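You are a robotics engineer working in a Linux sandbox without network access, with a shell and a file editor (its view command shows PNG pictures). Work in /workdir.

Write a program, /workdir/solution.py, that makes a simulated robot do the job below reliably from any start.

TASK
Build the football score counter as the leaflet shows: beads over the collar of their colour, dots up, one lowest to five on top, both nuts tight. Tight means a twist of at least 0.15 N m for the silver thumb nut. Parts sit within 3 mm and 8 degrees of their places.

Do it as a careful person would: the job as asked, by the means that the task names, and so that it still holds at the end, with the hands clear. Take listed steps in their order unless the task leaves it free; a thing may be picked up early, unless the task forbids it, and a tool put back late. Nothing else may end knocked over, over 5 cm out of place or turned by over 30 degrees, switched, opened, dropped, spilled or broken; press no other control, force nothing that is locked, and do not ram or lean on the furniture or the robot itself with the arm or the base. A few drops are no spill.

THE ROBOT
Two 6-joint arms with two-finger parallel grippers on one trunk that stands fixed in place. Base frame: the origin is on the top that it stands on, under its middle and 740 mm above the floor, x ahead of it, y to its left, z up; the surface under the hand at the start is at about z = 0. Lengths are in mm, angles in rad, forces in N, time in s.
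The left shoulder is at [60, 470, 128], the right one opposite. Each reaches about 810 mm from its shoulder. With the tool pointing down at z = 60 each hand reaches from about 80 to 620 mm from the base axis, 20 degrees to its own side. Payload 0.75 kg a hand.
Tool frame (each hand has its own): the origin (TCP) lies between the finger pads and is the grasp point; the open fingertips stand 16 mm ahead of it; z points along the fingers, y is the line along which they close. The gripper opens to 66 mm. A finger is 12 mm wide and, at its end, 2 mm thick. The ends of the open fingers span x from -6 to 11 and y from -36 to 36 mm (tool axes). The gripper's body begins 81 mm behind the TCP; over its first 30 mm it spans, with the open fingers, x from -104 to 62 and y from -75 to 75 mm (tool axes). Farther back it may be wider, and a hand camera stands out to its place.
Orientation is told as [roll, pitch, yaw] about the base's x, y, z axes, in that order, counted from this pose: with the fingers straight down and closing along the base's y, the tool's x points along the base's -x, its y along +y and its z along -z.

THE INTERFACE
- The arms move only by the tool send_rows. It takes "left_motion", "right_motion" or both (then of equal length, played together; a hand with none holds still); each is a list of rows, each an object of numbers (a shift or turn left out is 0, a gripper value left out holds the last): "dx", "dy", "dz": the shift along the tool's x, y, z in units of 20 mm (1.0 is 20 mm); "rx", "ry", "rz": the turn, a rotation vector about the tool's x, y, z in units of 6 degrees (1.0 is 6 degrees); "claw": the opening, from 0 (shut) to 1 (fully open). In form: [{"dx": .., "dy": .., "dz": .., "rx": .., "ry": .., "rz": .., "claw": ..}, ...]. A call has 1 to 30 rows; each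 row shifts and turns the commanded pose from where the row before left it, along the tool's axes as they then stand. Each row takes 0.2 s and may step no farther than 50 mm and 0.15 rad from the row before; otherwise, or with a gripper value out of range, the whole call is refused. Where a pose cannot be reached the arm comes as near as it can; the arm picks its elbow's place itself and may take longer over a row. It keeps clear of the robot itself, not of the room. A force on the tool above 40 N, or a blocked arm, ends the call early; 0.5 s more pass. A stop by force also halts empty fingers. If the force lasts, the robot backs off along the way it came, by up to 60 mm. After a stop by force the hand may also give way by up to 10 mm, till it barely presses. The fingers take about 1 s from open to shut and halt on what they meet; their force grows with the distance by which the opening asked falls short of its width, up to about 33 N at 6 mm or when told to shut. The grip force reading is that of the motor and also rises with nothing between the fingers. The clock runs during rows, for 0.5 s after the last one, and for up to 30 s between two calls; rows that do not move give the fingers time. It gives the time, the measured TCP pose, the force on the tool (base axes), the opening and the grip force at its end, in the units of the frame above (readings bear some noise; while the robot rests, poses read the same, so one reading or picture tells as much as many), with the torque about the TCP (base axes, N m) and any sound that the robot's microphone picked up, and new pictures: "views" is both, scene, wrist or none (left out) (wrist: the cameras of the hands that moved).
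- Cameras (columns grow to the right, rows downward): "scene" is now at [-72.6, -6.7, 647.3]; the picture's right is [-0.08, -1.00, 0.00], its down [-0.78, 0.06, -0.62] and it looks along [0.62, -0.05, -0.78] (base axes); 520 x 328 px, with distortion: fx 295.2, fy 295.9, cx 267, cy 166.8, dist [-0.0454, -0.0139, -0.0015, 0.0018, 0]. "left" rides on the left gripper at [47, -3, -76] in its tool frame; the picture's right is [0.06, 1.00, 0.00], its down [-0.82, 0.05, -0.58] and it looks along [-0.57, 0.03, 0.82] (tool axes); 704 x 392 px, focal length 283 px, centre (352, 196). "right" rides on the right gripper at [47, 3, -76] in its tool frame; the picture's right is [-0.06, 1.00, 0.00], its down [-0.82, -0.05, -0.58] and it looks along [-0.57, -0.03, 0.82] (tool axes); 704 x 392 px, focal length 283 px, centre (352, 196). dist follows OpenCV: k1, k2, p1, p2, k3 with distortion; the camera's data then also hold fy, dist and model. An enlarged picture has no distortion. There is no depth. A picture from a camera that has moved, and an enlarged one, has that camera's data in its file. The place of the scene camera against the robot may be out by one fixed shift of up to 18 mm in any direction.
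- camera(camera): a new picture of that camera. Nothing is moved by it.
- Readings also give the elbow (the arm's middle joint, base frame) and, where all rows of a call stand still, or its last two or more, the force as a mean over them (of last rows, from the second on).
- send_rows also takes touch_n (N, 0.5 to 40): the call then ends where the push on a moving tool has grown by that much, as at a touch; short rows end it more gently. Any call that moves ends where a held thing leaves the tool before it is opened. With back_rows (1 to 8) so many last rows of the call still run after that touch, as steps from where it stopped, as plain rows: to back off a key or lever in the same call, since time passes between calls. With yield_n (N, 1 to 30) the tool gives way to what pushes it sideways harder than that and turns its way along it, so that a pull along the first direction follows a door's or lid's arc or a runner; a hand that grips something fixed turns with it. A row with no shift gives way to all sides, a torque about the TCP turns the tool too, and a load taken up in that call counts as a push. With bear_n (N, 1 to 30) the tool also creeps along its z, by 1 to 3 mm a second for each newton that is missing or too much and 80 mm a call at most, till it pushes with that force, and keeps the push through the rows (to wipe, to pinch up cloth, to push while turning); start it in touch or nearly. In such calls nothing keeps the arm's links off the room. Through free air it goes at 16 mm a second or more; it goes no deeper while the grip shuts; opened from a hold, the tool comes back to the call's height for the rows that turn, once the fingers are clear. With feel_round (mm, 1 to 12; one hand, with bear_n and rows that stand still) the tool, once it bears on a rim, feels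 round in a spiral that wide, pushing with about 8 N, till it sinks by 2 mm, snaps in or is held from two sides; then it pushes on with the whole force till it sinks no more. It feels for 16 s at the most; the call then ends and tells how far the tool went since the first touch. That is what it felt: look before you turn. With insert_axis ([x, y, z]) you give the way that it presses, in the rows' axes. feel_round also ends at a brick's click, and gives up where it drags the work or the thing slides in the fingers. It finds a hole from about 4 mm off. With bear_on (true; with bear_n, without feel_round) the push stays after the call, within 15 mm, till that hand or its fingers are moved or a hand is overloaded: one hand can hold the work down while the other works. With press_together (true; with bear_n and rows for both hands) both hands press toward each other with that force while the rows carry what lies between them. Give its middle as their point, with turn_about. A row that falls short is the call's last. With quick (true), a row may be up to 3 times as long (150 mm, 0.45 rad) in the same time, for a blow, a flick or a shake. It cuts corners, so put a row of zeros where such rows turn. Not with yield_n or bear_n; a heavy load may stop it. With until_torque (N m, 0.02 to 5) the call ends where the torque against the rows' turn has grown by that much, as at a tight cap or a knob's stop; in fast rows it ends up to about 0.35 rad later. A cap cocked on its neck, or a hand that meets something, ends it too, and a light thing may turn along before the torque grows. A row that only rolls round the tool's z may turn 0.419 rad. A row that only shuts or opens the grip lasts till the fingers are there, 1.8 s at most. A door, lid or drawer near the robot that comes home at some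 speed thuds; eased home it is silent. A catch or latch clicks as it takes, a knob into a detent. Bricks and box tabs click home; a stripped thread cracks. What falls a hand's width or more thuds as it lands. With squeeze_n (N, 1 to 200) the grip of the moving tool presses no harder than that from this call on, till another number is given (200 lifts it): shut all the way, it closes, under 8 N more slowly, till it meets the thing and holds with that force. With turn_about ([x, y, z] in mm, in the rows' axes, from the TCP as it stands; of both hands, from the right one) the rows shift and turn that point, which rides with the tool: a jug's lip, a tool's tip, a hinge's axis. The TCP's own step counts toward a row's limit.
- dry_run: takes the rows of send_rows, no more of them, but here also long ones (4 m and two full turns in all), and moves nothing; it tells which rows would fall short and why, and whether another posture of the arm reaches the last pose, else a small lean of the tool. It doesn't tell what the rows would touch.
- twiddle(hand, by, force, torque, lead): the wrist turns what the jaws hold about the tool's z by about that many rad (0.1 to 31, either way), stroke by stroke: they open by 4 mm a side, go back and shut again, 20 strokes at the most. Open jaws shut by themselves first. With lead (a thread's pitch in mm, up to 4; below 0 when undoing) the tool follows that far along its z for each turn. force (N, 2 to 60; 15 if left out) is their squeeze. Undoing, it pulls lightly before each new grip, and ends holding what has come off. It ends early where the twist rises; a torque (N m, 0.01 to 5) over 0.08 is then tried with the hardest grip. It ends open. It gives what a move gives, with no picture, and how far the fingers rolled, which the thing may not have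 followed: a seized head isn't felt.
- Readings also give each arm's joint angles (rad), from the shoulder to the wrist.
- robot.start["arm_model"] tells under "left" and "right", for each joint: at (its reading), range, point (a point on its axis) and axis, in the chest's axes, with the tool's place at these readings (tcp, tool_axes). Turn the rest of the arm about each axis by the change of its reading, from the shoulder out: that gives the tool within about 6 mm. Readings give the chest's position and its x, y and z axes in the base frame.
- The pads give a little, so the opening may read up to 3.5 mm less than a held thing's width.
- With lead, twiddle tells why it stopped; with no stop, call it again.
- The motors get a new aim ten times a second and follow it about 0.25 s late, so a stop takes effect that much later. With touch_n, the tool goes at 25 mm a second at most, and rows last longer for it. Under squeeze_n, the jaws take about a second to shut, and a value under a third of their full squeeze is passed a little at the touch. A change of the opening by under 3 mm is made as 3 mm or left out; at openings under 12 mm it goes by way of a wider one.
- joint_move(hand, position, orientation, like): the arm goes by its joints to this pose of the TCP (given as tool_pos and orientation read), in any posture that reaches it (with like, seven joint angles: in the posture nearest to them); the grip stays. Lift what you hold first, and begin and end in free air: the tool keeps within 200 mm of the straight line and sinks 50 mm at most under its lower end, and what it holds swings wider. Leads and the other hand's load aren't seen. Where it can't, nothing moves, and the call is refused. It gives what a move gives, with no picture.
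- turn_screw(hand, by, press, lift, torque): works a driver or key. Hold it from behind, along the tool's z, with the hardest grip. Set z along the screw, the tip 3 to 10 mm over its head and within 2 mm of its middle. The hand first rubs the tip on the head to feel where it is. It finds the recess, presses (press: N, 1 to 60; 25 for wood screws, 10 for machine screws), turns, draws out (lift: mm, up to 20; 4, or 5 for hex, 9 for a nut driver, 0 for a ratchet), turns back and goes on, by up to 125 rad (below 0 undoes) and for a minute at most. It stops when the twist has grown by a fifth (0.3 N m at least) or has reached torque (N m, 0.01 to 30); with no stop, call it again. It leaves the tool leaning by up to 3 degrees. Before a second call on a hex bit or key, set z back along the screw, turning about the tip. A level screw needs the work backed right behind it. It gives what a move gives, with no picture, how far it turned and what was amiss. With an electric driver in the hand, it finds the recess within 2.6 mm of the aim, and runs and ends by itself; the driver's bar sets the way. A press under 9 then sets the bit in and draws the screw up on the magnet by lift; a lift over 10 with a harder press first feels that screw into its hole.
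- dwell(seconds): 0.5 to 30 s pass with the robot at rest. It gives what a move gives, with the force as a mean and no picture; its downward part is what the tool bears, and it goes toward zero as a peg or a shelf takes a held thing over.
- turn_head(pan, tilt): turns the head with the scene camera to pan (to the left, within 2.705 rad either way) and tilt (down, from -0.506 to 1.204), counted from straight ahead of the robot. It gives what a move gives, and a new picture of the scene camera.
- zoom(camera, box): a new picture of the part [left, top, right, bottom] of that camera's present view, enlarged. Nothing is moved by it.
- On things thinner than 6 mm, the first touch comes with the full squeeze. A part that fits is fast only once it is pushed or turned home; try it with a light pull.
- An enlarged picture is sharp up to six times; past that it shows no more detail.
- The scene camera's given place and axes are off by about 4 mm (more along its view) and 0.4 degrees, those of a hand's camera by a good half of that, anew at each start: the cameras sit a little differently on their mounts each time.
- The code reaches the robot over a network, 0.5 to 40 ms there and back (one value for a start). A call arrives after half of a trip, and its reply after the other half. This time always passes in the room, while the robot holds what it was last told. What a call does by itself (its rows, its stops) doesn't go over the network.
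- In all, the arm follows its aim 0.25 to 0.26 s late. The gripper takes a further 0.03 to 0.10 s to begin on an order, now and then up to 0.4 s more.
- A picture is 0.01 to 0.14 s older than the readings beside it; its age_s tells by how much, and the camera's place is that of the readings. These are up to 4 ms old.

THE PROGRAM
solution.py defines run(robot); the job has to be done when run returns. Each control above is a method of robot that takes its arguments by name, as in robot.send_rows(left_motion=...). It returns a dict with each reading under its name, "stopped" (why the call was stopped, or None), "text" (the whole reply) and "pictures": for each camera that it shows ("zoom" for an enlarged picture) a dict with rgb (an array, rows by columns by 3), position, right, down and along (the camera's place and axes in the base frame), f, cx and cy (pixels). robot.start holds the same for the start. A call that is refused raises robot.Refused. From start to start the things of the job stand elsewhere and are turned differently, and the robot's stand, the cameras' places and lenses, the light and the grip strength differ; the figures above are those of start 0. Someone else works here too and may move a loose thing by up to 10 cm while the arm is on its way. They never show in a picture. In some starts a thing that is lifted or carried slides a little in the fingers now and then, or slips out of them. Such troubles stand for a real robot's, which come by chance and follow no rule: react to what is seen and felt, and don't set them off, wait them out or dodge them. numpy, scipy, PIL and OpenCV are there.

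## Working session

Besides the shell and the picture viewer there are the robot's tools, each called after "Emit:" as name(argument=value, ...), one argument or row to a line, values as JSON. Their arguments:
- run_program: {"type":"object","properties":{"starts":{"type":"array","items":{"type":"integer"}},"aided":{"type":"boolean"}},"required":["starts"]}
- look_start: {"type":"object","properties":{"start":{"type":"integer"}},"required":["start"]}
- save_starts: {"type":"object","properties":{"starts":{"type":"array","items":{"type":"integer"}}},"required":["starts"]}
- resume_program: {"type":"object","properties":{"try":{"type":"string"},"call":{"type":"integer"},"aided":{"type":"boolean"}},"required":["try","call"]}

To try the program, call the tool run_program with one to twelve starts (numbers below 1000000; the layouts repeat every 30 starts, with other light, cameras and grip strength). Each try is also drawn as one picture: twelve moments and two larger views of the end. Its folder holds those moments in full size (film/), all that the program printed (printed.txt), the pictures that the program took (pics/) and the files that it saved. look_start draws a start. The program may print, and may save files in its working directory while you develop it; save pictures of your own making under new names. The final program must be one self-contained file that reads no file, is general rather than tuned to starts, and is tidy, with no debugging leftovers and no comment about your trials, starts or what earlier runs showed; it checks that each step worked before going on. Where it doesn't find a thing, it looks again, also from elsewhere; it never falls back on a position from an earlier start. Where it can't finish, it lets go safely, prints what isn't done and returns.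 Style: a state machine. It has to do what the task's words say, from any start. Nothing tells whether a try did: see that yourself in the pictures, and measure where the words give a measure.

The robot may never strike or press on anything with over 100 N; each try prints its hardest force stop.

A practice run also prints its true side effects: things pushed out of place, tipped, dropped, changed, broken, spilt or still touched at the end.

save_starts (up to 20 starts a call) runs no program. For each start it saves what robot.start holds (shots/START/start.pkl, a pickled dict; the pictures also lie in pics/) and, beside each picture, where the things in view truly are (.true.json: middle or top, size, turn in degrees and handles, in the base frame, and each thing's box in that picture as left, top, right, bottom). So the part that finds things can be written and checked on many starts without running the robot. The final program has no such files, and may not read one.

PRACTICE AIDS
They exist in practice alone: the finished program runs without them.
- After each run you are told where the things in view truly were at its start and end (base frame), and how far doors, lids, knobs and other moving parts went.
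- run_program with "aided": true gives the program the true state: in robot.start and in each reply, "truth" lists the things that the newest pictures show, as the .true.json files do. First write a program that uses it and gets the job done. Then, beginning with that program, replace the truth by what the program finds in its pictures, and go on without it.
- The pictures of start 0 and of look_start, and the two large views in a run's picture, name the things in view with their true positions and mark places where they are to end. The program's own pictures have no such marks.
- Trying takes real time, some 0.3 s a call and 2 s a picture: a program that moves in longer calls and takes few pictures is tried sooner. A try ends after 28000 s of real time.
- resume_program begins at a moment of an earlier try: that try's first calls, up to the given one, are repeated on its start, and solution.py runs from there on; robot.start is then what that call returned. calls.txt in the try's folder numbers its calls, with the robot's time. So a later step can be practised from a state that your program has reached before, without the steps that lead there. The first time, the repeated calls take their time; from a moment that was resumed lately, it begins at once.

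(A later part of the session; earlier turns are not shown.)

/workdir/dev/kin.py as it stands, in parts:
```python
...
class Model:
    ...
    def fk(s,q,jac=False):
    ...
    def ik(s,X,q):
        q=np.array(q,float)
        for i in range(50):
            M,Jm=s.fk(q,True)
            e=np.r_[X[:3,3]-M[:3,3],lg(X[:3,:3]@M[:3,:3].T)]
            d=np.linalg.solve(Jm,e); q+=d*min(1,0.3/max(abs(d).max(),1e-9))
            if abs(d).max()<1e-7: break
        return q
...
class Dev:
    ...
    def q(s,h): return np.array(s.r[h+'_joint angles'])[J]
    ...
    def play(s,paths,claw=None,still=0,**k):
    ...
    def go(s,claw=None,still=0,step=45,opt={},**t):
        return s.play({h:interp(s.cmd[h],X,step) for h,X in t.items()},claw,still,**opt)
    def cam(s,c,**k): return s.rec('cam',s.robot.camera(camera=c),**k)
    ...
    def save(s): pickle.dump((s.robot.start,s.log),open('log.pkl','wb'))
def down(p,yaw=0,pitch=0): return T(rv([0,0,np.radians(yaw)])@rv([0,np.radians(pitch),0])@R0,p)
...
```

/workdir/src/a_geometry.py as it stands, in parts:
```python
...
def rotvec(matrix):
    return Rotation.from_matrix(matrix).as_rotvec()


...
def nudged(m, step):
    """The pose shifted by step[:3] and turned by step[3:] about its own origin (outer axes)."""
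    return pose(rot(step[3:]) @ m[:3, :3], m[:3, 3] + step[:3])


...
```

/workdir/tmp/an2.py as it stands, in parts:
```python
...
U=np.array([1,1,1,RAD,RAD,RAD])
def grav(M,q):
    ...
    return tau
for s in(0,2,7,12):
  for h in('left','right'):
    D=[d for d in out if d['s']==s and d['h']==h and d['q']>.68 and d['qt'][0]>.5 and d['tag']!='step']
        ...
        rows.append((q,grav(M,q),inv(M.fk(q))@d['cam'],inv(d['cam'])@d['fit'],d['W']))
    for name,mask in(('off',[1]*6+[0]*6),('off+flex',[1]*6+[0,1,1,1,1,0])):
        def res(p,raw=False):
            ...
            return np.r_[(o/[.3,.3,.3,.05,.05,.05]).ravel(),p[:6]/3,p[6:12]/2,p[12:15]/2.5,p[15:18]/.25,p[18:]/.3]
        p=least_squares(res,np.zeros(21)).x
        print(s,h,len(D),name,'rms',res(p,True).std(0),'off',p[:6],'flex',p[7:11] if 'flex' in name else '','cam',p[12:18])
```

```bash
cd /workdir; python3 - <<'E'
s=open('tmp/an2.py').read()
s=s.replace("for s in(0,2,7,12):\n  for h in('left','right'):","for s,h in((0,'right'),(2,'right'),(12,'right')):\n  if 1:")
s=s.replace("(('off',[1]*6+[0]*6),('off+flex',[1]*6+[0,1,1,1,1,0]))","(('off+flex',[1]*6+[0,1,1,1,1,0]),)").replace("np.zeros(21))","np.zeros(21),loss='soft_l1')")
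s+='''        for d,(q,g,*_),o in list(zip(D,rows,res(p,True)))[:14]:
            Jm=M.fk(q,True)[1]; w=np.linalg.lstsq(Jm/U[:,None]/np.array([.3,.3,.3,.05,.05,.05])[:,None],-o/[.3,.3,.3,.05,.05,.05],rcond=None)[0]/RAD
            print('  ',d['tag'],round(d['q'],2),'q',q[2:],'g',g[3:],'res',o)
'''
open('tmp/an3.py','w').write(s)
E
python3 tmp/an3.py
```

```text
0 right 19 off+flex rms [0.41 0.53 0.51 0.18 0.09 0.13] off [-0.39 -0.8  -0.75  1.32 -0.08 -1.58] flex [0.12 0.18 0.28 0.41] cam [ 3.88  0.57 -2.15 -0.09  0.18 -0.01]
   big 0.78 q [ 0.25 -0.    2.09  1.1 ] g [0.06 0.04 0.  ] res [ 0.55 -0.33 -0.5   0.01  0.16 -0.08]
   big 0.86 q [ 0.64 -0.01  1.91  1.17] g [ 0.07  0.01 -0.  ] res [-0.13  0.28  0.02  0.03 -0.04  0.28]
   big 0.86 q [ 0.82 -0.35  1.74  1.22] g [ 0.27  0.08 -0.  ] res [-0.66 -0.22  0.67 -0.1  -0.08  0.2 ]
   big 0.79 q [ 0.31 -0.03  2.08  1.13] g [0.08 0.05 0.  ] res [-0.74 -0.12  1.04  0.02 -0.11  0.33]
   big 0.76 q [ 0.99 -0.27  1.64  0.42] g [ 0.2   0.12 -0.02] res [ 0.56  0.24 -0.29 -0.09  0.1  -0.08]
   big 0.74 q [ 0.99 -0.27  1.64 -0.4 ] g [ 0.14  0.12 -0.02] res [-0.74 -2.12 -0.11  0.79 -0.31 -0.22]
   big 0.8 q [ 1.36 -0.12  1.24 -0.46] g [ 0.03  0.31 -0.02] res [ 0.7   0.23 -0.15 -0.02  0.01  0.05]
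   big 0.81 q [ 0.46 -0.3   1.98 -1.25] g [ 0.09  0.11 -0.02] res [ 0.2  -0.07  0.49  0.1  -0.04 -0.08]
   big 0.83 q [ 0.78 -0.28  1.73 -1.99] g [0.1  0.03 0.  ] res [ 0.08 -0.42  0.53  0.11  0.05  0.14]
   big 0.8 q [ 0.25 -0.44  2.12 -1.03] g [ 0.15  0.05 -0.02] res [ 0.02 -0.18 -1.    0.02  0.09  0.04]
   big 0.76 q [ 0.1  -0.22  2.21 -0.24] g [ 0.08  0.13 -0.01] res [ 0.37  0.27 -0.59  0.07  0.04  0.08]
   big 0.83 q [ 0.04 -0.2   2.21  1.36] g [ 0.14  0.01 -0.  ] res [-0.51  0.02  1.    0.01 -0.04 -0.01]
   big 0.8 q [ 0.05 -0.2   2.21  0.62] g [ 0.12  0.06 -0.01] res [ 0.02 -0.05 -0.21 -0.   -0.02  0.04]
   back 0.85 q [ 0.04 -0.19  2.21 -0.23] g [ 0.07  0.07 -0.01] res [ 0.11 -0.03  0.31 -0.01  0.   -0.03]
2 right 18 off+flex rms [0.64 1.02 2.25 0.42 0.18 0.09] off [ 0.32  1.46  0.06 -2.25  1.43 -1.49] flex [-0.1  -0.22  0.07  0.27] cam [ 0.83 -0.36 -0.21  0.24 -0.07 -0.01]
   big 0.8 q [ 0.27 -0.    2.08  1.09] g [ 0.06  0.04 -0.  ] res [ 2.27  2.87  7.79  1.43 -0.72  0.05]
   big 0.8 q [ 0.61 -0.    1.92  1.16] g [ 0.07  0.02 -0.  ] res [-0.36 -1.68 -3.27 -0.38  0.18 -0.04]
   big 0.81 q [ 0.33 -0.04  2.07  1.12] g [0.08 0.04 0.  ] res [ 1.36  2.26  4.75  1.08 -0.18  0.2 ]
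   big 0.82 q [ 0.99 -0.28  1.64  0.42] g [ 0.2   0.11 -0.02] res [-0.21  0.11 -0.12 -0.01  0.    0.16]
   big 0.82 q [ 0.99 -0.28  1.63 -0.39] g [ 0.14  0.12 -0.02] res [-0.1  -0.05  0.09 -0.01 -0.03  0.  ]
   big 0.85 q [ 1.36 -0.12  1.24 -0.47] g [ 0.03  0.31 -0.02] res [ 0.22 -0.27  0.17  0.    0.02  0.08]
   big 0.84 q [ 0.46 -0.31  1.97 -1.25] g [ 0.09  0.11 -0.02] res [-0.18  0.03 -0.27 -0.06 -0.04 -0.16]
   big 0.81 q [ 0.79 -0.28  1.72 -1.99] g [0.1  0.03 0.  ] res [-0.18 -0.04  0.    0.05  0.09 -0.02]
   big 0.83 q [ 0.27 -0.44  2.11 -0.98] g [ 0.16  0.05 -0.02] res [ 0.65  1.59  1.18 -0.1  -0.14  0.11]
   big 0.84 q [ 0.08 -0.25  2.21 -0.19] g [ 0.09  0.14 -0.02] res [-0.23  0.18 -0.05 -0.05 -0.05  0.01]
   big 0.74 q [ 0.02 -0.22  2.22  1.41] g [ 0.15  0.01 -0.  ] res [-0.09 -0.44 -0.32 -0.05  0.09 -0.2 ]
   big 0.79 q [ 0.03 -0.22  2.21  0.67] g [ 0.13  0.06 -0.01] res [ 0.09 -0.29 -0.2   0.    0.05 -0.02]
   back 0.85 q [ 0.02 -0.22  2.22 -0.2 ] g [ 0.08  0.07 -0.01] res [-0.19 -0.21 -0.06  0.04 -0.05  0.01]
   back 0.84 q [ 0.02 -0.22  2.22 -0.17] g [ 0.09  0.07 -0.01] res [ 0.05 -0.   -0.46  0.    0.03 -0.03]
12 right 18 off+flex rms [0.17 2.23 0.48 0.75 0.04 0.14] off [-1.33 -0.87 -0.67  2.15  1.2  -0.74] flex [0.06 0.14 0.4  0.42] cam [ 0.19 -1.36 -1.29 -0.07  0.17  0.01]
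   big 0.82 q [ 0.98 -0.    1.76  1.19] g [ 0.07  0.03 -0.  ] res [ 0.27 -0.33 -0.46  0.03  0.1   0.01]
   big 0.85 q [ 1.05 -0.01  1.74  1.27] g [ 0.08  0.01 -0.  ] res [-0.36 -0.21 -0.19 -0.01 -0.04  0.04]
   big 0.86 q [ 1.08 -0.15  1.7   1.31] g [ 0.17  0.03 -0.  ] res [-0.02 -0.33 -0.62 -0.1  -0.01  0.03]
   big 0.71 q [0.75 0.43 2.02 1.19] g [-0.17 -0.07 -0.  ] res [-0.22  9.66  0.97 -3.28 -0.13 -0.51]
   big 0.85 q [1.07 0.18 1.77 0.39] g [-0.08  0.01  0.01] res [ 0.14  0.06 -0.25 -0.02  0.05 -0.02]
   big 0.88 q [ 1.09  0.17  1.76 -0.43] g [-0.14  0.01  0.02] res [ 0.07 -0.02 -0.06  0.02 -0.01 -0.01]
   big 0.85 q [ 0.58  0.2   2.09 -1.18] g [-0.16 -0.02  0.01] res [-0.2   0.28 -0.07 -0.04 -0.06  0.05]
   big 0.82 q [ 0.94  0.17  1.81 -1.99] g [-0.17 -0.09  0.  ] res [ 0.18  0.08  0.11 -0.02  0.01  0.07]
   big 0.84 q [ 0.53  0.07  2.18 -0.72] g [-0.08 -0.1   0.02] res [ 0.09 -0.44 -0.25 -0.01 -0.01  0.12]
   big 0.86 q [0.58 0.27 2.12 0.09] g [-0.13  0.03  0.02] res [-0.28 -0.35  0.47  0.04 -0.03  0.22]
   big 0.82 q [0.98 0.24 1.77 1.65] g [-0.07 -0.05 -0.01] res [-0.03 -0.01 -1.17  0.08 -0.01  0.01]
   big 0.81 q [1.09 0.23 1.73 0.85] g [-0.09 -0.    0.01] res [ 0.19  0.12 -0.25  0.01 -0.01  0.1 ]
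   back 0.91 q [1.11 0.23 1.73 0.03] g [-0.14  0.02  0.02] res [-0.08  0.02  0.08  0.    0.01 -0.07]
   back 0.92 q [1.13 0.23 1.72 0.04] g [-0.14  0.04  0.02] res [-0.05 -0.1   0.63 -0.02  0.01 -0.05]
```

```bash
cd /workdir
cat > solution.py <<'E'
import sys; sys.path.insert(0,'/workdir/dev')
from kin import *
def run(robot):
    d=Dev(robot); rng=np.random.default_rng(1); M={h:Model(robot.start,h) for h in('left','right')}
    for P in([250,90,260],[400,250,70],[230,30,240]):
        X={'left':down(P,-40),'right':down(np.array(P)*[1,-1,1]+[0,-130*(P[1]<100),0],40)}
        d.go(left=down([300,200,260],-40),right=down([300,-250,260],40)); d.go(**X,still=2)
        q0={h:M[h].ik(X[h],d.q(h)) for h in M}
        for k in range(22):
            amp=[.03,.015,.008][k%3]
            d.play({h:[M[h].fk(q0[h]+rng.uniform(-1,1,6)*amp*[.6,1.5,1,1,1,1])] for h in M},still=[0,1,3,0][k%4])
            if k%7==6: d.play({h:[d.cmd[h]] for h in M},still=8)
    d.cam('left'); d.save()
E
```

```text
(no output)
```

Emit:
run_program(
  starts=[23,19],
)

```text
start 23: the program ran to its end; ended at 92 s after 82 calls; force stops 0; side effects: none; picture: runs/010_start23/film.png
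truly, at the start (base frame, mm): score counter foot middle [189.0, 46.0, 94.0], turned 7.0 degrees; red number one bead middle [180.0, 161.0, 17.0], turned -45.0 degrees; red number two bead middle [160.0, 331.0, 17.0], turned 58.0 degrees; red number three bead middle [221.0, 271.0, 17.0], turned 166.0 degrees; red number four bead middle [368.0, 291.0, 9.0], turned -35.0 degrees; red number five bead middle [129.0, 246.0, 15.0], turned 22.0 degrees; blue number one bead middle [218.0, -88.0, 17.0], turned 98.0 degrees; blue number two bead middle [287.0, -106.0, 17.0], turned -54.0 degrees; blue number three bead middle [212.0, -293.0, 17.0], turned -173.0 degrees; blue number four bead middle [126.0, -97.0, 14.0], turned -81.0 degrees; blue number five bead middle [237.0, -226.0, 17.0], turned -136.0 degrees; counter end bar middle [295.0, 230.0, 23.0], turned -90.0 degrees; silver thumb nut middle [301.0, 112.0, 10.0], turned -84.0 degrees; silver thumb nut middle [100.0, -322.0, 10.0], turned 163.0 degrees; score counter leaflet middle [487.0, 28.0, 133.0], turned -87.0 degrees; red bead board middle [230.0, 230.0, 8.0], turned -90.0 degrees
truly, at the end (base frame, mm): score counter foot middle [189.0, 46.0, 94.0], turned 7.0 degrees; red number one bead middle [180.0, 161.0, 17.0], turned -45.0 degrees; red number two bead middle [160.0, 331.0, 17.0], turned 58.0 degrees; red number three bead middle [221.0, 271.0, 17.0], turned 166.0 degrees; red number four bead middle [368.0, 291.0, 9.0], turned -35.0 degrees; red number five bead middle [129.0, 246.0, 15.0], turned 22.0 degrees; blue number one bead middle [218.0, -88.0, 17.0], turned 98.0 degrees; blue number two bead middle [287.0, -106.0, 17.0], turned -54.0 degrees; blue number three bead middle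 [212.0, -293.0, 17.0], turned -173.0 degrees; blue number four bead middle [126.0, -97.0, 14.0], turned -81.0 degrees; blue number five bead middle [237.0, -226.0, 17.0], turned -136.0 degrees; counter end bar middle [295.0, 230.0, 23.0], turned -90.0 degrees; silver thumb nut middle [301.0, 112.0, 10.0], turned -84.0 degrees; silver thumb nut middle [100.0, -322.0, 10.0], turned 163.0 degrees; blue bead board middle [230.0, -190.0, 4.0], turned -90.0 degrees; table football ball middle [275.0, -374.0, 22.0], turned 125.0 degrees

start 19: the program ran to its end; ended at 95 s after 82 calls; force stops 0; side effects: none; picture: runs/010_start19/film.png
truly, at the start (base frame, mm): score counter foot middle [161.0, 62.0, 94.0], turned 127.0 degrees; red number one bead middle [143.0, 288.0, 17.0], turned -134.0 degrees; red number two bead middle [299.0, 388.0, 17.0], turned 139.0 degrees; red number three bead middle [399.0, 279.0, 9.0], turned 71.0 degrees; red number four bead middle [328.0, 160.0, 14.0], turned -15.0 degrees; red number five bead middle [197.0, 289.0, 17.0], turned -171.0 degrees; blue number one bead middle [295.0, -131.0, 17.0], turned 110.0 degrees; blue number two bead middle [224.0, -53.0, 17.0], turned 93.0 degrees; blue number three bead middle [236.0, -162.0, 17.0], turned 44.0 degrees; blue number four bead middle [163.0, -50.0, 17.0], turned 109.0 degrees; blue number five bead middle [326.0, -235.0, 14.0], turned 128.0 degrees; counter end bar middle [295.0, 280.0, 23.0], turned -90.0 degrees; silver thumb nut middle [232.0, 175.0, 18.0], turned -71.0 degrees; silver thumb nut middle [243.0, -249.0, 18.0], turned 132.0 degrees; score counter leaflet middle [489.0, -16.0, 133.0], turned -90.0 degrees; blue bead board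 middle [223.0, -141.0, 4.0], turned -90.0 degrees
truly, at the end (base frame, mm): score counter foot middle [161.0, 62.0, 94.0], turned 127.0 degrees; red number one bead middle [143.0, 288.0, 17.0], turned -134.0 degrees; red number two bead middle [299.0, 388.0, 17.0], turned 139.0 degrees; red number three bead middle [399.0, 279.0, 9.0], turned 71.0 degrees; red number four bead middle [328.0, 160.0, 14.0], turned -15.0 degrees; red number five bead middle [197.0, 289.0, 17.0], turned -171.0 degrees; blue number one bead middle [295.0, -131.0, 17.0], turned 110.0 degrees; blue number two bead middle [224.0, -53.0, 17.0], turned 93.0 degrees; blue number three bead middle [236.0, -162.0, 17.0], turned 44.0 degrees; blue number four bead middle [163.0, -50.0, 17.0], turned 109.0 degrees; blue number five bead middle [326.0, -235.0, 14.0], turned 128.0 degrees; counter end bar middle [295.0, 280.0, 23.0], turned -90.0 degrees; silver thumb nut middle [232.0, 175.0, 18.0], turned -71.0 degrees; silver thumb nut middle [243.0, -249.0, 18.0], turned 132.0 degrees; blue bead board middle [223.0, -141.0, 4.0], turned -90.0 degrees; table football ball middle [345.0, -345.0, 22.0], turned 74.0 degrees
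```

```bash
cd /workdir; cat > tmp/fr.py <<'E'
exec(open('/workdir/dev/load.py').read()); sys.path.insert(0,'dev'); import kin
np.set_printoptions(precision=1)
out=pickle.load(open('tmp/meas.pkl','rb')); o=[]
for d in out:
    if d['s']==0 and d['h']=='left':
        r=d['last']['r'];h=d['h']; X=kin.T(kin.RR(r[h+'_orientation']),r[h+'_tool_pos']); o.append(inv(X)@d['cam'])
print('cam in tool spread',np.round(np.std([gap(o[0],x)*[1,1,1,1e3,1e3,1e3] for x in o],0),2))
for run in sorted(glob.glob('runs/010_*')):
  st,log=pickle.load(open(run+'/log.pkl','rb'))
  for h in('left','right'):
    M=kin.Model(st,h); Q=[];C=[];Tq=[];t=[];Qr=[]
    for e in log:
        if e['kind']!='rows': continue
        r=e['r']; X=kin.T(kin.RR(r[h+'_orientation']),r[h+'_tool_pos']); qr=np.array(r[h+'_joint angles'])[kin.J]; q=M.ik(X,qr)
        Jm=M.fk(q,True)[1]; Q.append(q);Qr.append(qr);C.append(M.ik(e['cmd'][h],q));t.append(r['time_s'])
        Tq.append(Jm.T@np.r_[np.array(r[h+'_wrist_force'])/1000,r[h+'_torque']])
    Q,C,Tq,Qr=map(np.array,(Q,C,Tq,Qr)); E=(C-Q)*1000
    fit=[np.polyfit(Tq[:,j],E[:,j],1) for j in range(6)]
    print(run,h,'mrad/Nm',np.array([f[0] for f in fit]),'off',np.array([f[1] for f in fit]),'res',np.array([np.std(E[:,j]-np.polyval(fit[j],Tq[:,j])) for j in range(6)]),'q-qr',np.std(Q-Qr,0)*1000)
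    mv=np.r_[np.zeros((1,6)),np.diff(Q,axis=0)]*1000
    for a,b in((2,27),(29,54),(56,81)):
        print('   lag',np.array([np.median((E[a:b,j]*np.sign(mv[a:b,j]))[abs(mv[a:b,j])>4]) for j in range(6)]),'sd',np.array([np.std(((E[a:b,j]-fit[j][1])*np.sign(mv[a:b,j]))[abs(mv[a:b,j])>4]) for j in range(6)]),'tq',np.round([np.median(abs(Tq[a:b,j])[abs(mv[a:b,j])>4]) for j in range(6)],2).tolist())
for i in range(57,74): print(round(t[i]-t[i-1],1),'moved',mv[i],'lag',E[i]-[f[1] for f in fit])
E
python3 tmp/fr.py
```

```text
cam in tool spread [0.2 0.2 0.2 0.8 0.8 0.5]
runs/010_start19 left mrad/Nm [ -5.8  -2.5  -2.   -8.    0.  -42.3] off [-5.1 -6.8 -2.3  9.2 -1.6 -3.5] res [ 4.4 13.8  6.   5.2  4.8  4.5] q-qr [0.6 0.8 1.2 0.9 1.1 0.9]
   lag [ 6.4 17.   3.4 11.4  2.7  6.2] sd [2.6 6.1 3.  2.9 3.5 2.9] tq [0.22, 0.7, 1.79, 0.14, 1.78, 0.02]
   lag [ 2.8 14.8  6.3  3.4  3.5  3.1] sd [5.  1.2 3.3 6.3 2.9 3.5] tq [0.16, 0.37, 1.9, 0.14, 0.93, 0.05]
   lag [10.5 12.8  2.2 -6.5  2.   4.1] sd [3.3 5.9 8.4 3.6 5.9 2.8] tq [0.37, 1.48, 2.09, 0.17, 1.26, 0.03]
runs/010_start19 right mrad/Nm [ -6.   -5.7  -2.3   0.4  -0.4 -64.8] off [ 0.9  6.4 -6.8 -3.9  3.9  1.7] res [ 3.6 11.9  4.5  6.5  4.5  6.2] q-qr [0.7 0.8 0.8 0.7 1.  0.9]
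   lag [ 1.7 16.   6.9  1.9  1.4  2.3] sd [1.4 4.2 2.3 2.4 3.8 3.5] tq [0.23, 0.88, 2.45, 0.18, 1.03, 0.03]
   lag [ 2.5 18.8  5.4 -7.1  1.8  5.6] sd [3.2 8.9 4.3 8.  2.8 7.9] tq [0.34, 0.25, 2.44, 0.14, 1.12, 0.03]
   lag [ 2.4 15.2  1.2  1.2  2.6  4.6] sd [2.5 5.3 3.3 6.8 2.7 5.6] tq [0.16, 0.78, 2.56, 0.1, 1.25, 0.03]
runs/010_start23 left mrad/Nm [ -5.3  -2.5  -1.4  -2.6  -0.5 -75.6] off [-2.9 -9.3  1.4  4.2 -1.6 -1.9] res [ 3.6 13.   5.3  6.   6.1  4.8] q-qr [0.6 0.9 1.6 0.8 1.2 0.9]
   lag [-0.4 26.1  3.9 -2.2  4.8  4.2] sd [2.9 3.3 3.8 4.1 4.  2.4] tq [0.2, 0.58, 2.99, 0.05, 2.04, 0.02]
   lag [ 3.1 10.4  6.7  3.1  4.   2.7] sd [3.2 2.4 4.1 7.3 4.1 7.1] tq [0.26, 0.37, 2.51, 0.08, 1.09, 0.02]
   lag [ 6.9 11.6 -3.7  8.6  2.3  4.2] sd [2.9 4.8 8.7 4.5 7.  2.7] tq [0.22, 1.36, 2.58, 0.1, 1.21, 0.04]
runs/010_start23 right mrad/Nm [ -4.6  -4.4  -2.5  -3.5  -0.2 -46. ] off [ 0.3  6.9 -8.  -2.9  4.5  1.3] res [ 3.6 13.3  4.1  6.3  4.6  5. ] q-qr [0.8 0.9 1.  0.9 1.  1. ]
   lag [ 1.9 10.   1.5  1.7  1.5  4. ] sd [3.1 2.3 2.2 2.5 2.8 3.3] tq [0.18, 0.55, 2.9, 0.14, 1.15, 0.04]
   lag [ 1.4 18.5  7.3 -5.6  1.  -0.3] sd [2.5 7.5 4.5 8.  1.7 5.1] tq [0.29, 0.78, 2.75, 0.08, 0.86, 0.03]
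   lag [ 3.9 26.   6.9  3.   1.7  3.5] sd [3.5 3.  3.3 6.  3.3 3.9] tq [0.34, 0.87, 1.55, 0.07, 1.0, 0.03]
0.9 moved [  6.4  -1.7 -22.3 -37.7  35.1  -4.6] lag [ -2.3 -16.2  -2.7   3.8  -4.1  -7.3]
1.3 moved [ -6.5 -12.9  -1.    4.9 -19.5  -8.1] lag [ -4.2 -13.7  -0.3   4.2  -3.4  -1.6]
0.8 moved [  0.7   9.5   1.3   5.3  22.5 -15.3] lag [-4.1 20.5 -1.8  6.   6.5 -7.7]
0.7 moved [ 3.3  1.9  1.4 14.1 -6.6 15. ] lag [ 1.5  3.9  7.8  6.1 -5.8  3.3]
0.9 moved [  2.8  -1.    0.8 -20.8  -8.7  -1. ] lag [ -4.7 -17.7   6.1   7.9  -6.4  -7.4]
1.3 moved [ -4.8 -34.3   3.5  -3.3   2.1  23.9] lag [ -8.5 -17.    8.6   7.8  -2.4  -5.2]
2.3 moved [-0.4 -1.6  1.9  0.  -0.3 -0.4] lag [ -8.  -15.4   6.7   7.8  -2.1  -4.8]
0.8 moved [ -5.1   2.9   4.7   6.3 -17.8 -28.8] lag [-4.6 20.3  3.7  7.3 -2.9 -8.9]
0.8 moved [-1.3  2.1  0.8  1.3  6.3  5.8] lag [ 1.1 19.5 -7.3  7.2  7.  -1.1]
0.9 moved [  2.2   0.8  -1.3  -3.  -15.5  -3.9] lag [ 0.7 -2.  -1.7  3.3 -1.8 -0.7]
1.3 moved [ 3.1 13.8 -9.8 15.6 27.5 -4.2] lag [-2.7 16.3 -4.7  6.   0.  -6.9]
0.9 moved [-1.2 -0.9  1.7 -7.4 -3.3  1.5] lag [-2.8 -1.5  8.9  0.7 -6.4  4.1]
0.7 moved [ 0.9 17.1 17.5 16.2 -7.7 15.2] lag [-3.6 21.1  4.3 12.7  1.4 -0.8]
0.9 moved [ -0.6   1.4  -0.7 -10.2  -1.9   1.1] lag [-5.4 -2.8 -9.   7.8 -4.  -4.8]
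2.3 moved [-0.4 -0.6 -2.1  0.3 -1.8 -0.3] lag [-5.1 -2.3 -7.   7.4 -2.2 -4.5]
1.4 moved [  0.1   0.5 -10.3 -14.2   1.5  -3.2] lag [ -2.   -9.7 -10.3   3.3  -0.4  -6.3]
0.7 moved [ -0.1 -11.8 -11.6 -19.6  22.9  10. ] lag [ -7.5 -13.3 -11.2   4.8   6.3  -0. ]
```

```bash
cd /workdir; cat > tmp/fr.py <<'E'
exec(open('/workdir/dev/load.py').read()); sys.path.insert(0,'dev'); import kin
exec('def grav'+open('tmp/an2.py').read().split('def grav')[1].split('for s in(0')[0])
np.set_printoptions(precision=1)
for run in sorted(glob.glob('runs/010_*')):
  st,log=pickle.load(open(run+'/log.pkl','rb'))
  for h in('left','right'):
    M=kin.Model(st,h); Q=[];C=[];F=[];t=[];Js=[];Gv=[]
    X0=kin.T(kin.RR(st[h+'_orientation']),st[h+'_tool_pos'])
    for e in log:
        if e['kind']!='rows': continue
        r=e['r']; X=kin.T(kin.RR(r[h+'_orientation']),r[h+'_tool_pos']); qr=np.array(r[h+'_joint angles'])[kin.J]; q=M.ik(X,qr)
        Js.append(M.fk(q,True)[1]); Q.append(q);C.append(e['cmd'][h]);t.append(r['time_s']);Gv.append(grav(M,q)); F.append(np.r_[r[h+'_wrist_force'],r[h+'_torque']])
    Q,F,Gv=map(np.array,(Q,F,Gv)); mv=np.r_[np.zeros((1,6)),np.diff(Q,axis=0)]*1000; big=(abs(mv)>5)&(abs(mv)<100)
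    def lag(p):
        D=nudged(X0,p[:6]*[1,1,1,1e-3,1e-3,1e-3])@inv(X0)
        return np.array([np.linalg.solve(j,gap(M.fk(q),D@c)) for j,q,c in zip(Js,Q,C)])*1000
    def res(p): return ((lag(p)-np.sign(mv)*(p[6:12]+p[12:18]*abs(Gv)*[0,1,1,0,0,0]))*big)
    p=least_squares(lambda p:np.r_[res(p).ravel(),p*1e-3],np.zeros(18)).x
    N=nudged(X0,p[:6]*[1,1,1,1e-3,1e-3,1e-3])
    print(run,h,'start',st[h+'_tool_pos'],st[h+'_orientation'],'cmd0 off',p[:6],'abs ori',rotvec(N[:3,:3]@TOOL_DOWN)*1000)
    print('    band',p[6:12],'per Nm',p[13:15],'res',np.sqrt((res(p)**2).sum(0)/big.sum(0)),'g',Gv[[10,40,70],1:3].ravel())
    E=lag(p)
    A=np.array([np.linalg.inv(j.T/np.array([1000,1000,1000,1,1,1])) for j in Js])
    Tq=np.array([j.T@(f/[1000,1000,1000,1,1,1]) for j,f in zip(Js,F)])
    B=np.linalg.lstsq(E,Tq,rcond=None)[0]; print('    Nm/rad diag',np.diag(B)*1000,'res',np.round((Tq-E@B).std(0),2).tolist())
print(B.T*1000)
for i in range(57,74): print(round(t[i]-t[i-1],1),'moved',mv[i],'lag',E[i])
E
python3 tmp/fr.py
```

```text
runs/010_start19 left start [388.3, 322.6, 256.3] [0.004, 0.009, 0.0] cmd0 off [-0.2 -1.1  0.4  8.9 -4.6 -3. ] abs ori [12.9  4.4 -2.9]
    band [ 2.9 13.1 35.5  2.9  2.6  3.9] per Nm [ 0.8 -9.5] res [3.1 8.  5.1 5.8 4.2 4.3] g [5.9 3.4 5.6 3.1 6.7 3.4]
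    Nm/rad diag [ -59.   -29.  -232.6  -15.8 -125.3   -4. ] res [0.25, 0.73, 1.35, 0.11, 0.73, 0.04]
runs/010_start19 right start [351.3, -46.7, 226.0] [-0.012, 0.009, 0.002] cmd0 off [-0.4 -0.6  2.8  8.8 -3.3 -0.5] abs ori [-3.2  5.6  1.6]
    band [2.4 2.5 6.  1.5 3.7 3.1] per Nm [2.9 0.1] res [2.5 5.9 3.5 4.4 3.4 5. ] g [3.7 3.5 5.7 3.1 4.5 3.4]
    Nm/rad diag [ -56.3  -43.1 -243.    -9.3  -55.6   -4.4] res [0.25, 0.37, 0.97, 0.14, 0.49, 0.03]
runs/010_start23 left start [339.2, 245.7, 228.9] [0.007, 0.005, 0.0] cmd0 off [-0.  -1.6  0.4  0.6 -2.8 -2.1] abs ori [ 7.6  2.2 -2.1]
    band [ 3.1  9.5 42.2  2.7  4.5  3.6] per Nm [  1.2 -11.3] res [3.  8.3 5.7 5.6 4.7 5.5] g [5.9 3.4 5.7 3.1 6.8 3.4]
    Nm/rad diag [ -44.7  -19.  -251.3  -13.7 -131.5   -4.7] res [0.23, 0.84, 1.53, 0.11, 0.89, 0.03]
runs/010_start23 right start [351.9, -42.1, 226.5] [-0.012, 0.009, 0.002] cmd0 off [-0.4 -0.7  3.   9.1 -3.6 -0.6] abs ori [-2.9  5.4  1.4]
    band [ 2.1 15.4 -3.8  2.1  4.3  2.8] per Nm [0.3 3.4] res [2.3 4.  3.7 4.3 3.2 3.3] g [3.7 3.4 5.7 3.1 4.5 3.4]
    Nm/rad diag [ -41.   -35.  -218.5  -15.1  -38.2   -4.3] res [0.23, 0.39, 0.88, 0.11, 0.4, 0.03]
[[ -41.    -2.2   -5.4  -15.9    3.6    4.9]
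 [  -1.9  -35.  -109.8    2.2  -16.2   -8. ]
 [  13.5   73.6 -218.5  -51.9  -26.1  -76.9]
 [ -25.1   -1.    -2.7  -15.1   -1.4    0.6]
 [  17.9   68.5  -90.4  -35.   -38.2  -36.1]
 [   0.2    0.1   -0.    -2.3   -0.6   -4.3]]
0.9 moved [  6.4  -1.7 -22.3 -37.7  35.1  -4.6] lag [ -2.2 -18.9  -4.5   1.9  -5.9  -5.5]
1.3 moved [ -6.5 -12.9  -1.    4.9 -19.5  -8.1] lag [ -4.2 -16.4  -2.1   2.4  -5.3   0.1]
0.8 moved [  0.7   9.5   1.3   5.3  22.5 -15.3] lag [-4.2 18.1 -3.8  4.4  4.6 -6.1]
0.7 moved [ 3.3  1.9  1.4 14.1 -6.6 15. ] lag [ 1.6  1.6  5.6  4.3 -7.6  5. ]
0.9 moved [  2.8  -1.    0.8 -20.8  -8.7  -1. ] lag [ -4.6 -20.3   4.2   6.1  -8.3  -5.7]
1.3 moved [ -4.8 -34.3   3.5  -3.3   2.1  23.9] lag [ -8.4 -19.8   7.    6.   -4.4  -3.4]
2.3 moved [-0.4 -1.6  1.9  0.  -0.3 -0.4] lag [ -8.  -18.1   5.1   6.   -4.1  -3. ]
0.8 moved [ -5.1   2.9   4.7   6.3 -17.8 -28.8] lag [-4.7 17.7  1.9  5.8 -5.  -7.3]
0.8 moved [-1.3  2.1  0.8  1.3  6.3  5.8] lag [ 1.1 17.1 -9.2  5.5  5.   0.6]
0.9 moved [  2.2   0.8  -1.3  -3.  -15.5  -3.9] lag [ 0.7 -4.5 -3.7  1.6 -3.7  1. ]
1.3 moved [ 3.1 13.8 -9.8 15.6 27.5 -4.2] lag [-2.7 13.9 -6.6  4.3 -1.9 -5.4]
0.9 moved [-1.2 -0.9  1.7 -7.4 -3.3  1.5] lag [-2.8 -3.9  6.9 -1.  -8.3  5.8]
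0.7 moved [ 0.9 17.1 17.5 16.2 -7.7 15.2] lag [-3.6 18.9  2.  11.  -0.4  0.7]
0.9 moved [ -0.6   1.4  -0.7 -10.2  -1.9   1.1] lag [ -5.4  -5.2 -11.2   6.   -5.7  -3.3]
2.3 moved [-0.4 -0.6 -2.1  0.3 -1.8 -0.3] lag [-5.  -4.6 -9.1  5.7 -3.9 -3. ]
1.4 moved [  0.1   0.5 -10.3 -14.2   1.5  -3.2] lag [ -2.  -12.4 -12.1   1.5  -2.1  -4.6]
0.7 moved [ -0.1 -11.8 -11.6 -19.6  22.9  10. ] lag [ -7.5 -16.4 -12.5   3.1   4.4   1.7]
```

```bash
cd /workdir
cat > tmp/q.py <<'E'
exec(open('/workdir/dev/load.py').read()); sys.path.insert(0,'dev'); import kin
out=pickle.load(open('tmp/meas.pkl','rb'))
U=np.array([1,1,1,1e3,1e3,1e3])
for s in (0,2,12):
    D=[d for d in out if d['s']==s and d['h']=='left' and d['tag']=='step' and d['q']>.7]; h='left'; M=kin.Model(D[0]['st'],h)
    V=[];A=[];B=[];C=[]
    X=lambda d:kin.T(kin.RR(d['last']['r'][h+'_orientation']),d['last']['r'][h+'_tool_pos'])
    mount=inv(X(D[0]))@D[0]['cam']
    for d in D:
        c=d['cam']@inv(mount); v=D[0]['fit']@inv(d['fit'])@c; qr=np.array(d['last']['r'][h+'_joint angles'])[kin.J]
        A.append(gap(v,c)*U);B.append(gap(v,X(d))*U);C.append(gap(v,M.fk(np.round(qr/(.1*RAD))*.1*RAD))*U)
    print(len(D),'cam',np.std(A,0),'tool',np.std(B,0),'joints',np.std(C,0))
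E
python3 tmp/q.py
```

```text
22 cam [0.19 0.18 0.21 0.28 0.58 0.35] tool [0.16 0.2  0.25 0.73 0.76 0.61] joints [0.22 0.21 0.29 0.64 0.94 0.56]
22 cam [0.18 0.1  0.28 0.35 0.3  0.49] tool [0.17 0.09 0.24 0.68 0.58 0.7 ] joints [0.34 0.18 0.35 1.09 0.59 1.28]
22 cam [0.09 0.12 0.18 0.32 0.43 0.32] tool [0.09 0.12 0.13 0.59 0.72 0.59] joints [0.13 0.18 0.29 1.07 0.45 0.44]
```

```bash
cd /workdir && ls . src dev tmp runs | head -120 && cat src/a_geometry.py
```

```text
.:
dev
pics
runs
shots
solution.py
src
start0
tmp

dev:
__pycache__
kin.py
load.py

runs:
002_start1
004_start0
005_start0
006_start0
007_start0
008_start0
008_start12
008_start2
008_start7
009_start18
010_start19
010_start23

src:
a_geometry.py
c_edges.py

tmp:
an.py
an2.py
an3.py
ba.py
foot0.py
fr.py
m.png
m.py
meas.pkl
meas.py
mont.py
q.py
import itertools

import cv2
import numpy as np
from scipy import ndimage
from scipy.optimize import least_squares
from scipy.spatial.transform import Rotation

cv2.setNumThreads(1)

# ---------------------------------------------------------------- geometry

X_AXIS, Y_AXIS, UP = np.eye(3)
TOOL_DOWN = np.diag([-1.0, 1.0, -1.0])
RAD = np.pi / 180


def norm(v):
    return float(np.linalg.norm(v))


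def unit(v):
    v = np.asarray(v, float)
    return v / np.maximum(np.linalg.norm(v, axis=-1, keepdims=True), 1e-12)


def rot(vector):
    return cv2.Rodrigues(np.asarray(vector, float).reshape(3))[0]


def rotvec(matrix):
    return Rotation.from_matrix(matrix).as_rotvec()


def pose(rotation=None, position=(0, 0, 0)):
    m = np.eye(4)
    if rotation is not None:
        m[:3, :3] = rotation
    m[:3, 3] = position
    return m


def inv(m):
    return pose(m[:3, :3].T, -m[:3, :3].T @ m[:3, 3])


def apply(m, points):
    return np.asarray(points, float) @ m[:3, :3].T + m[:3, 3]


def shifted(m, by):
    return pose(m[:3, :3], m[:3, 3] + by)


def nudged(m, step):
    """The pose shifted by step[:3] and turned by step[3:] about its own origin (outer axes)."""
    return pose(rot(step[3:]) @ m[:3, :3], m[:3, 3] + step[:3])


def gap(a, b):
    """The step that nudges pose a onto pose b."""
    return np.r_[b[:3, 3] - a[:3, 3], rotvec(b[:3, :3] @ a[:3, :3].T)]


def angle(a, b):
    return float(np.arccos(np.clip(unit(a) @ unit(b), -1, 1)))


def swing(a, b):
    """The smallest rotation that takes direction a to direction b."""
    axis = np.cross(a, b)
    if norm(axis) < 1e-9:
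        axis = np.cross(a, [0.6, 0.8, 0.0])
    return rot(unit(axis) * angle(a, b))


def heading(yaw):
    return np.array([np.cos(yaw), np.sin(yaw), 0.0])


def around(count):
    """Level unit vectors, evenly spread."""
    a = (np.arange(count) + 0.5) * 2 * np.pi / count
    return np.stack([np.cos(a), np.sin(a), 0 * a], 1)
```

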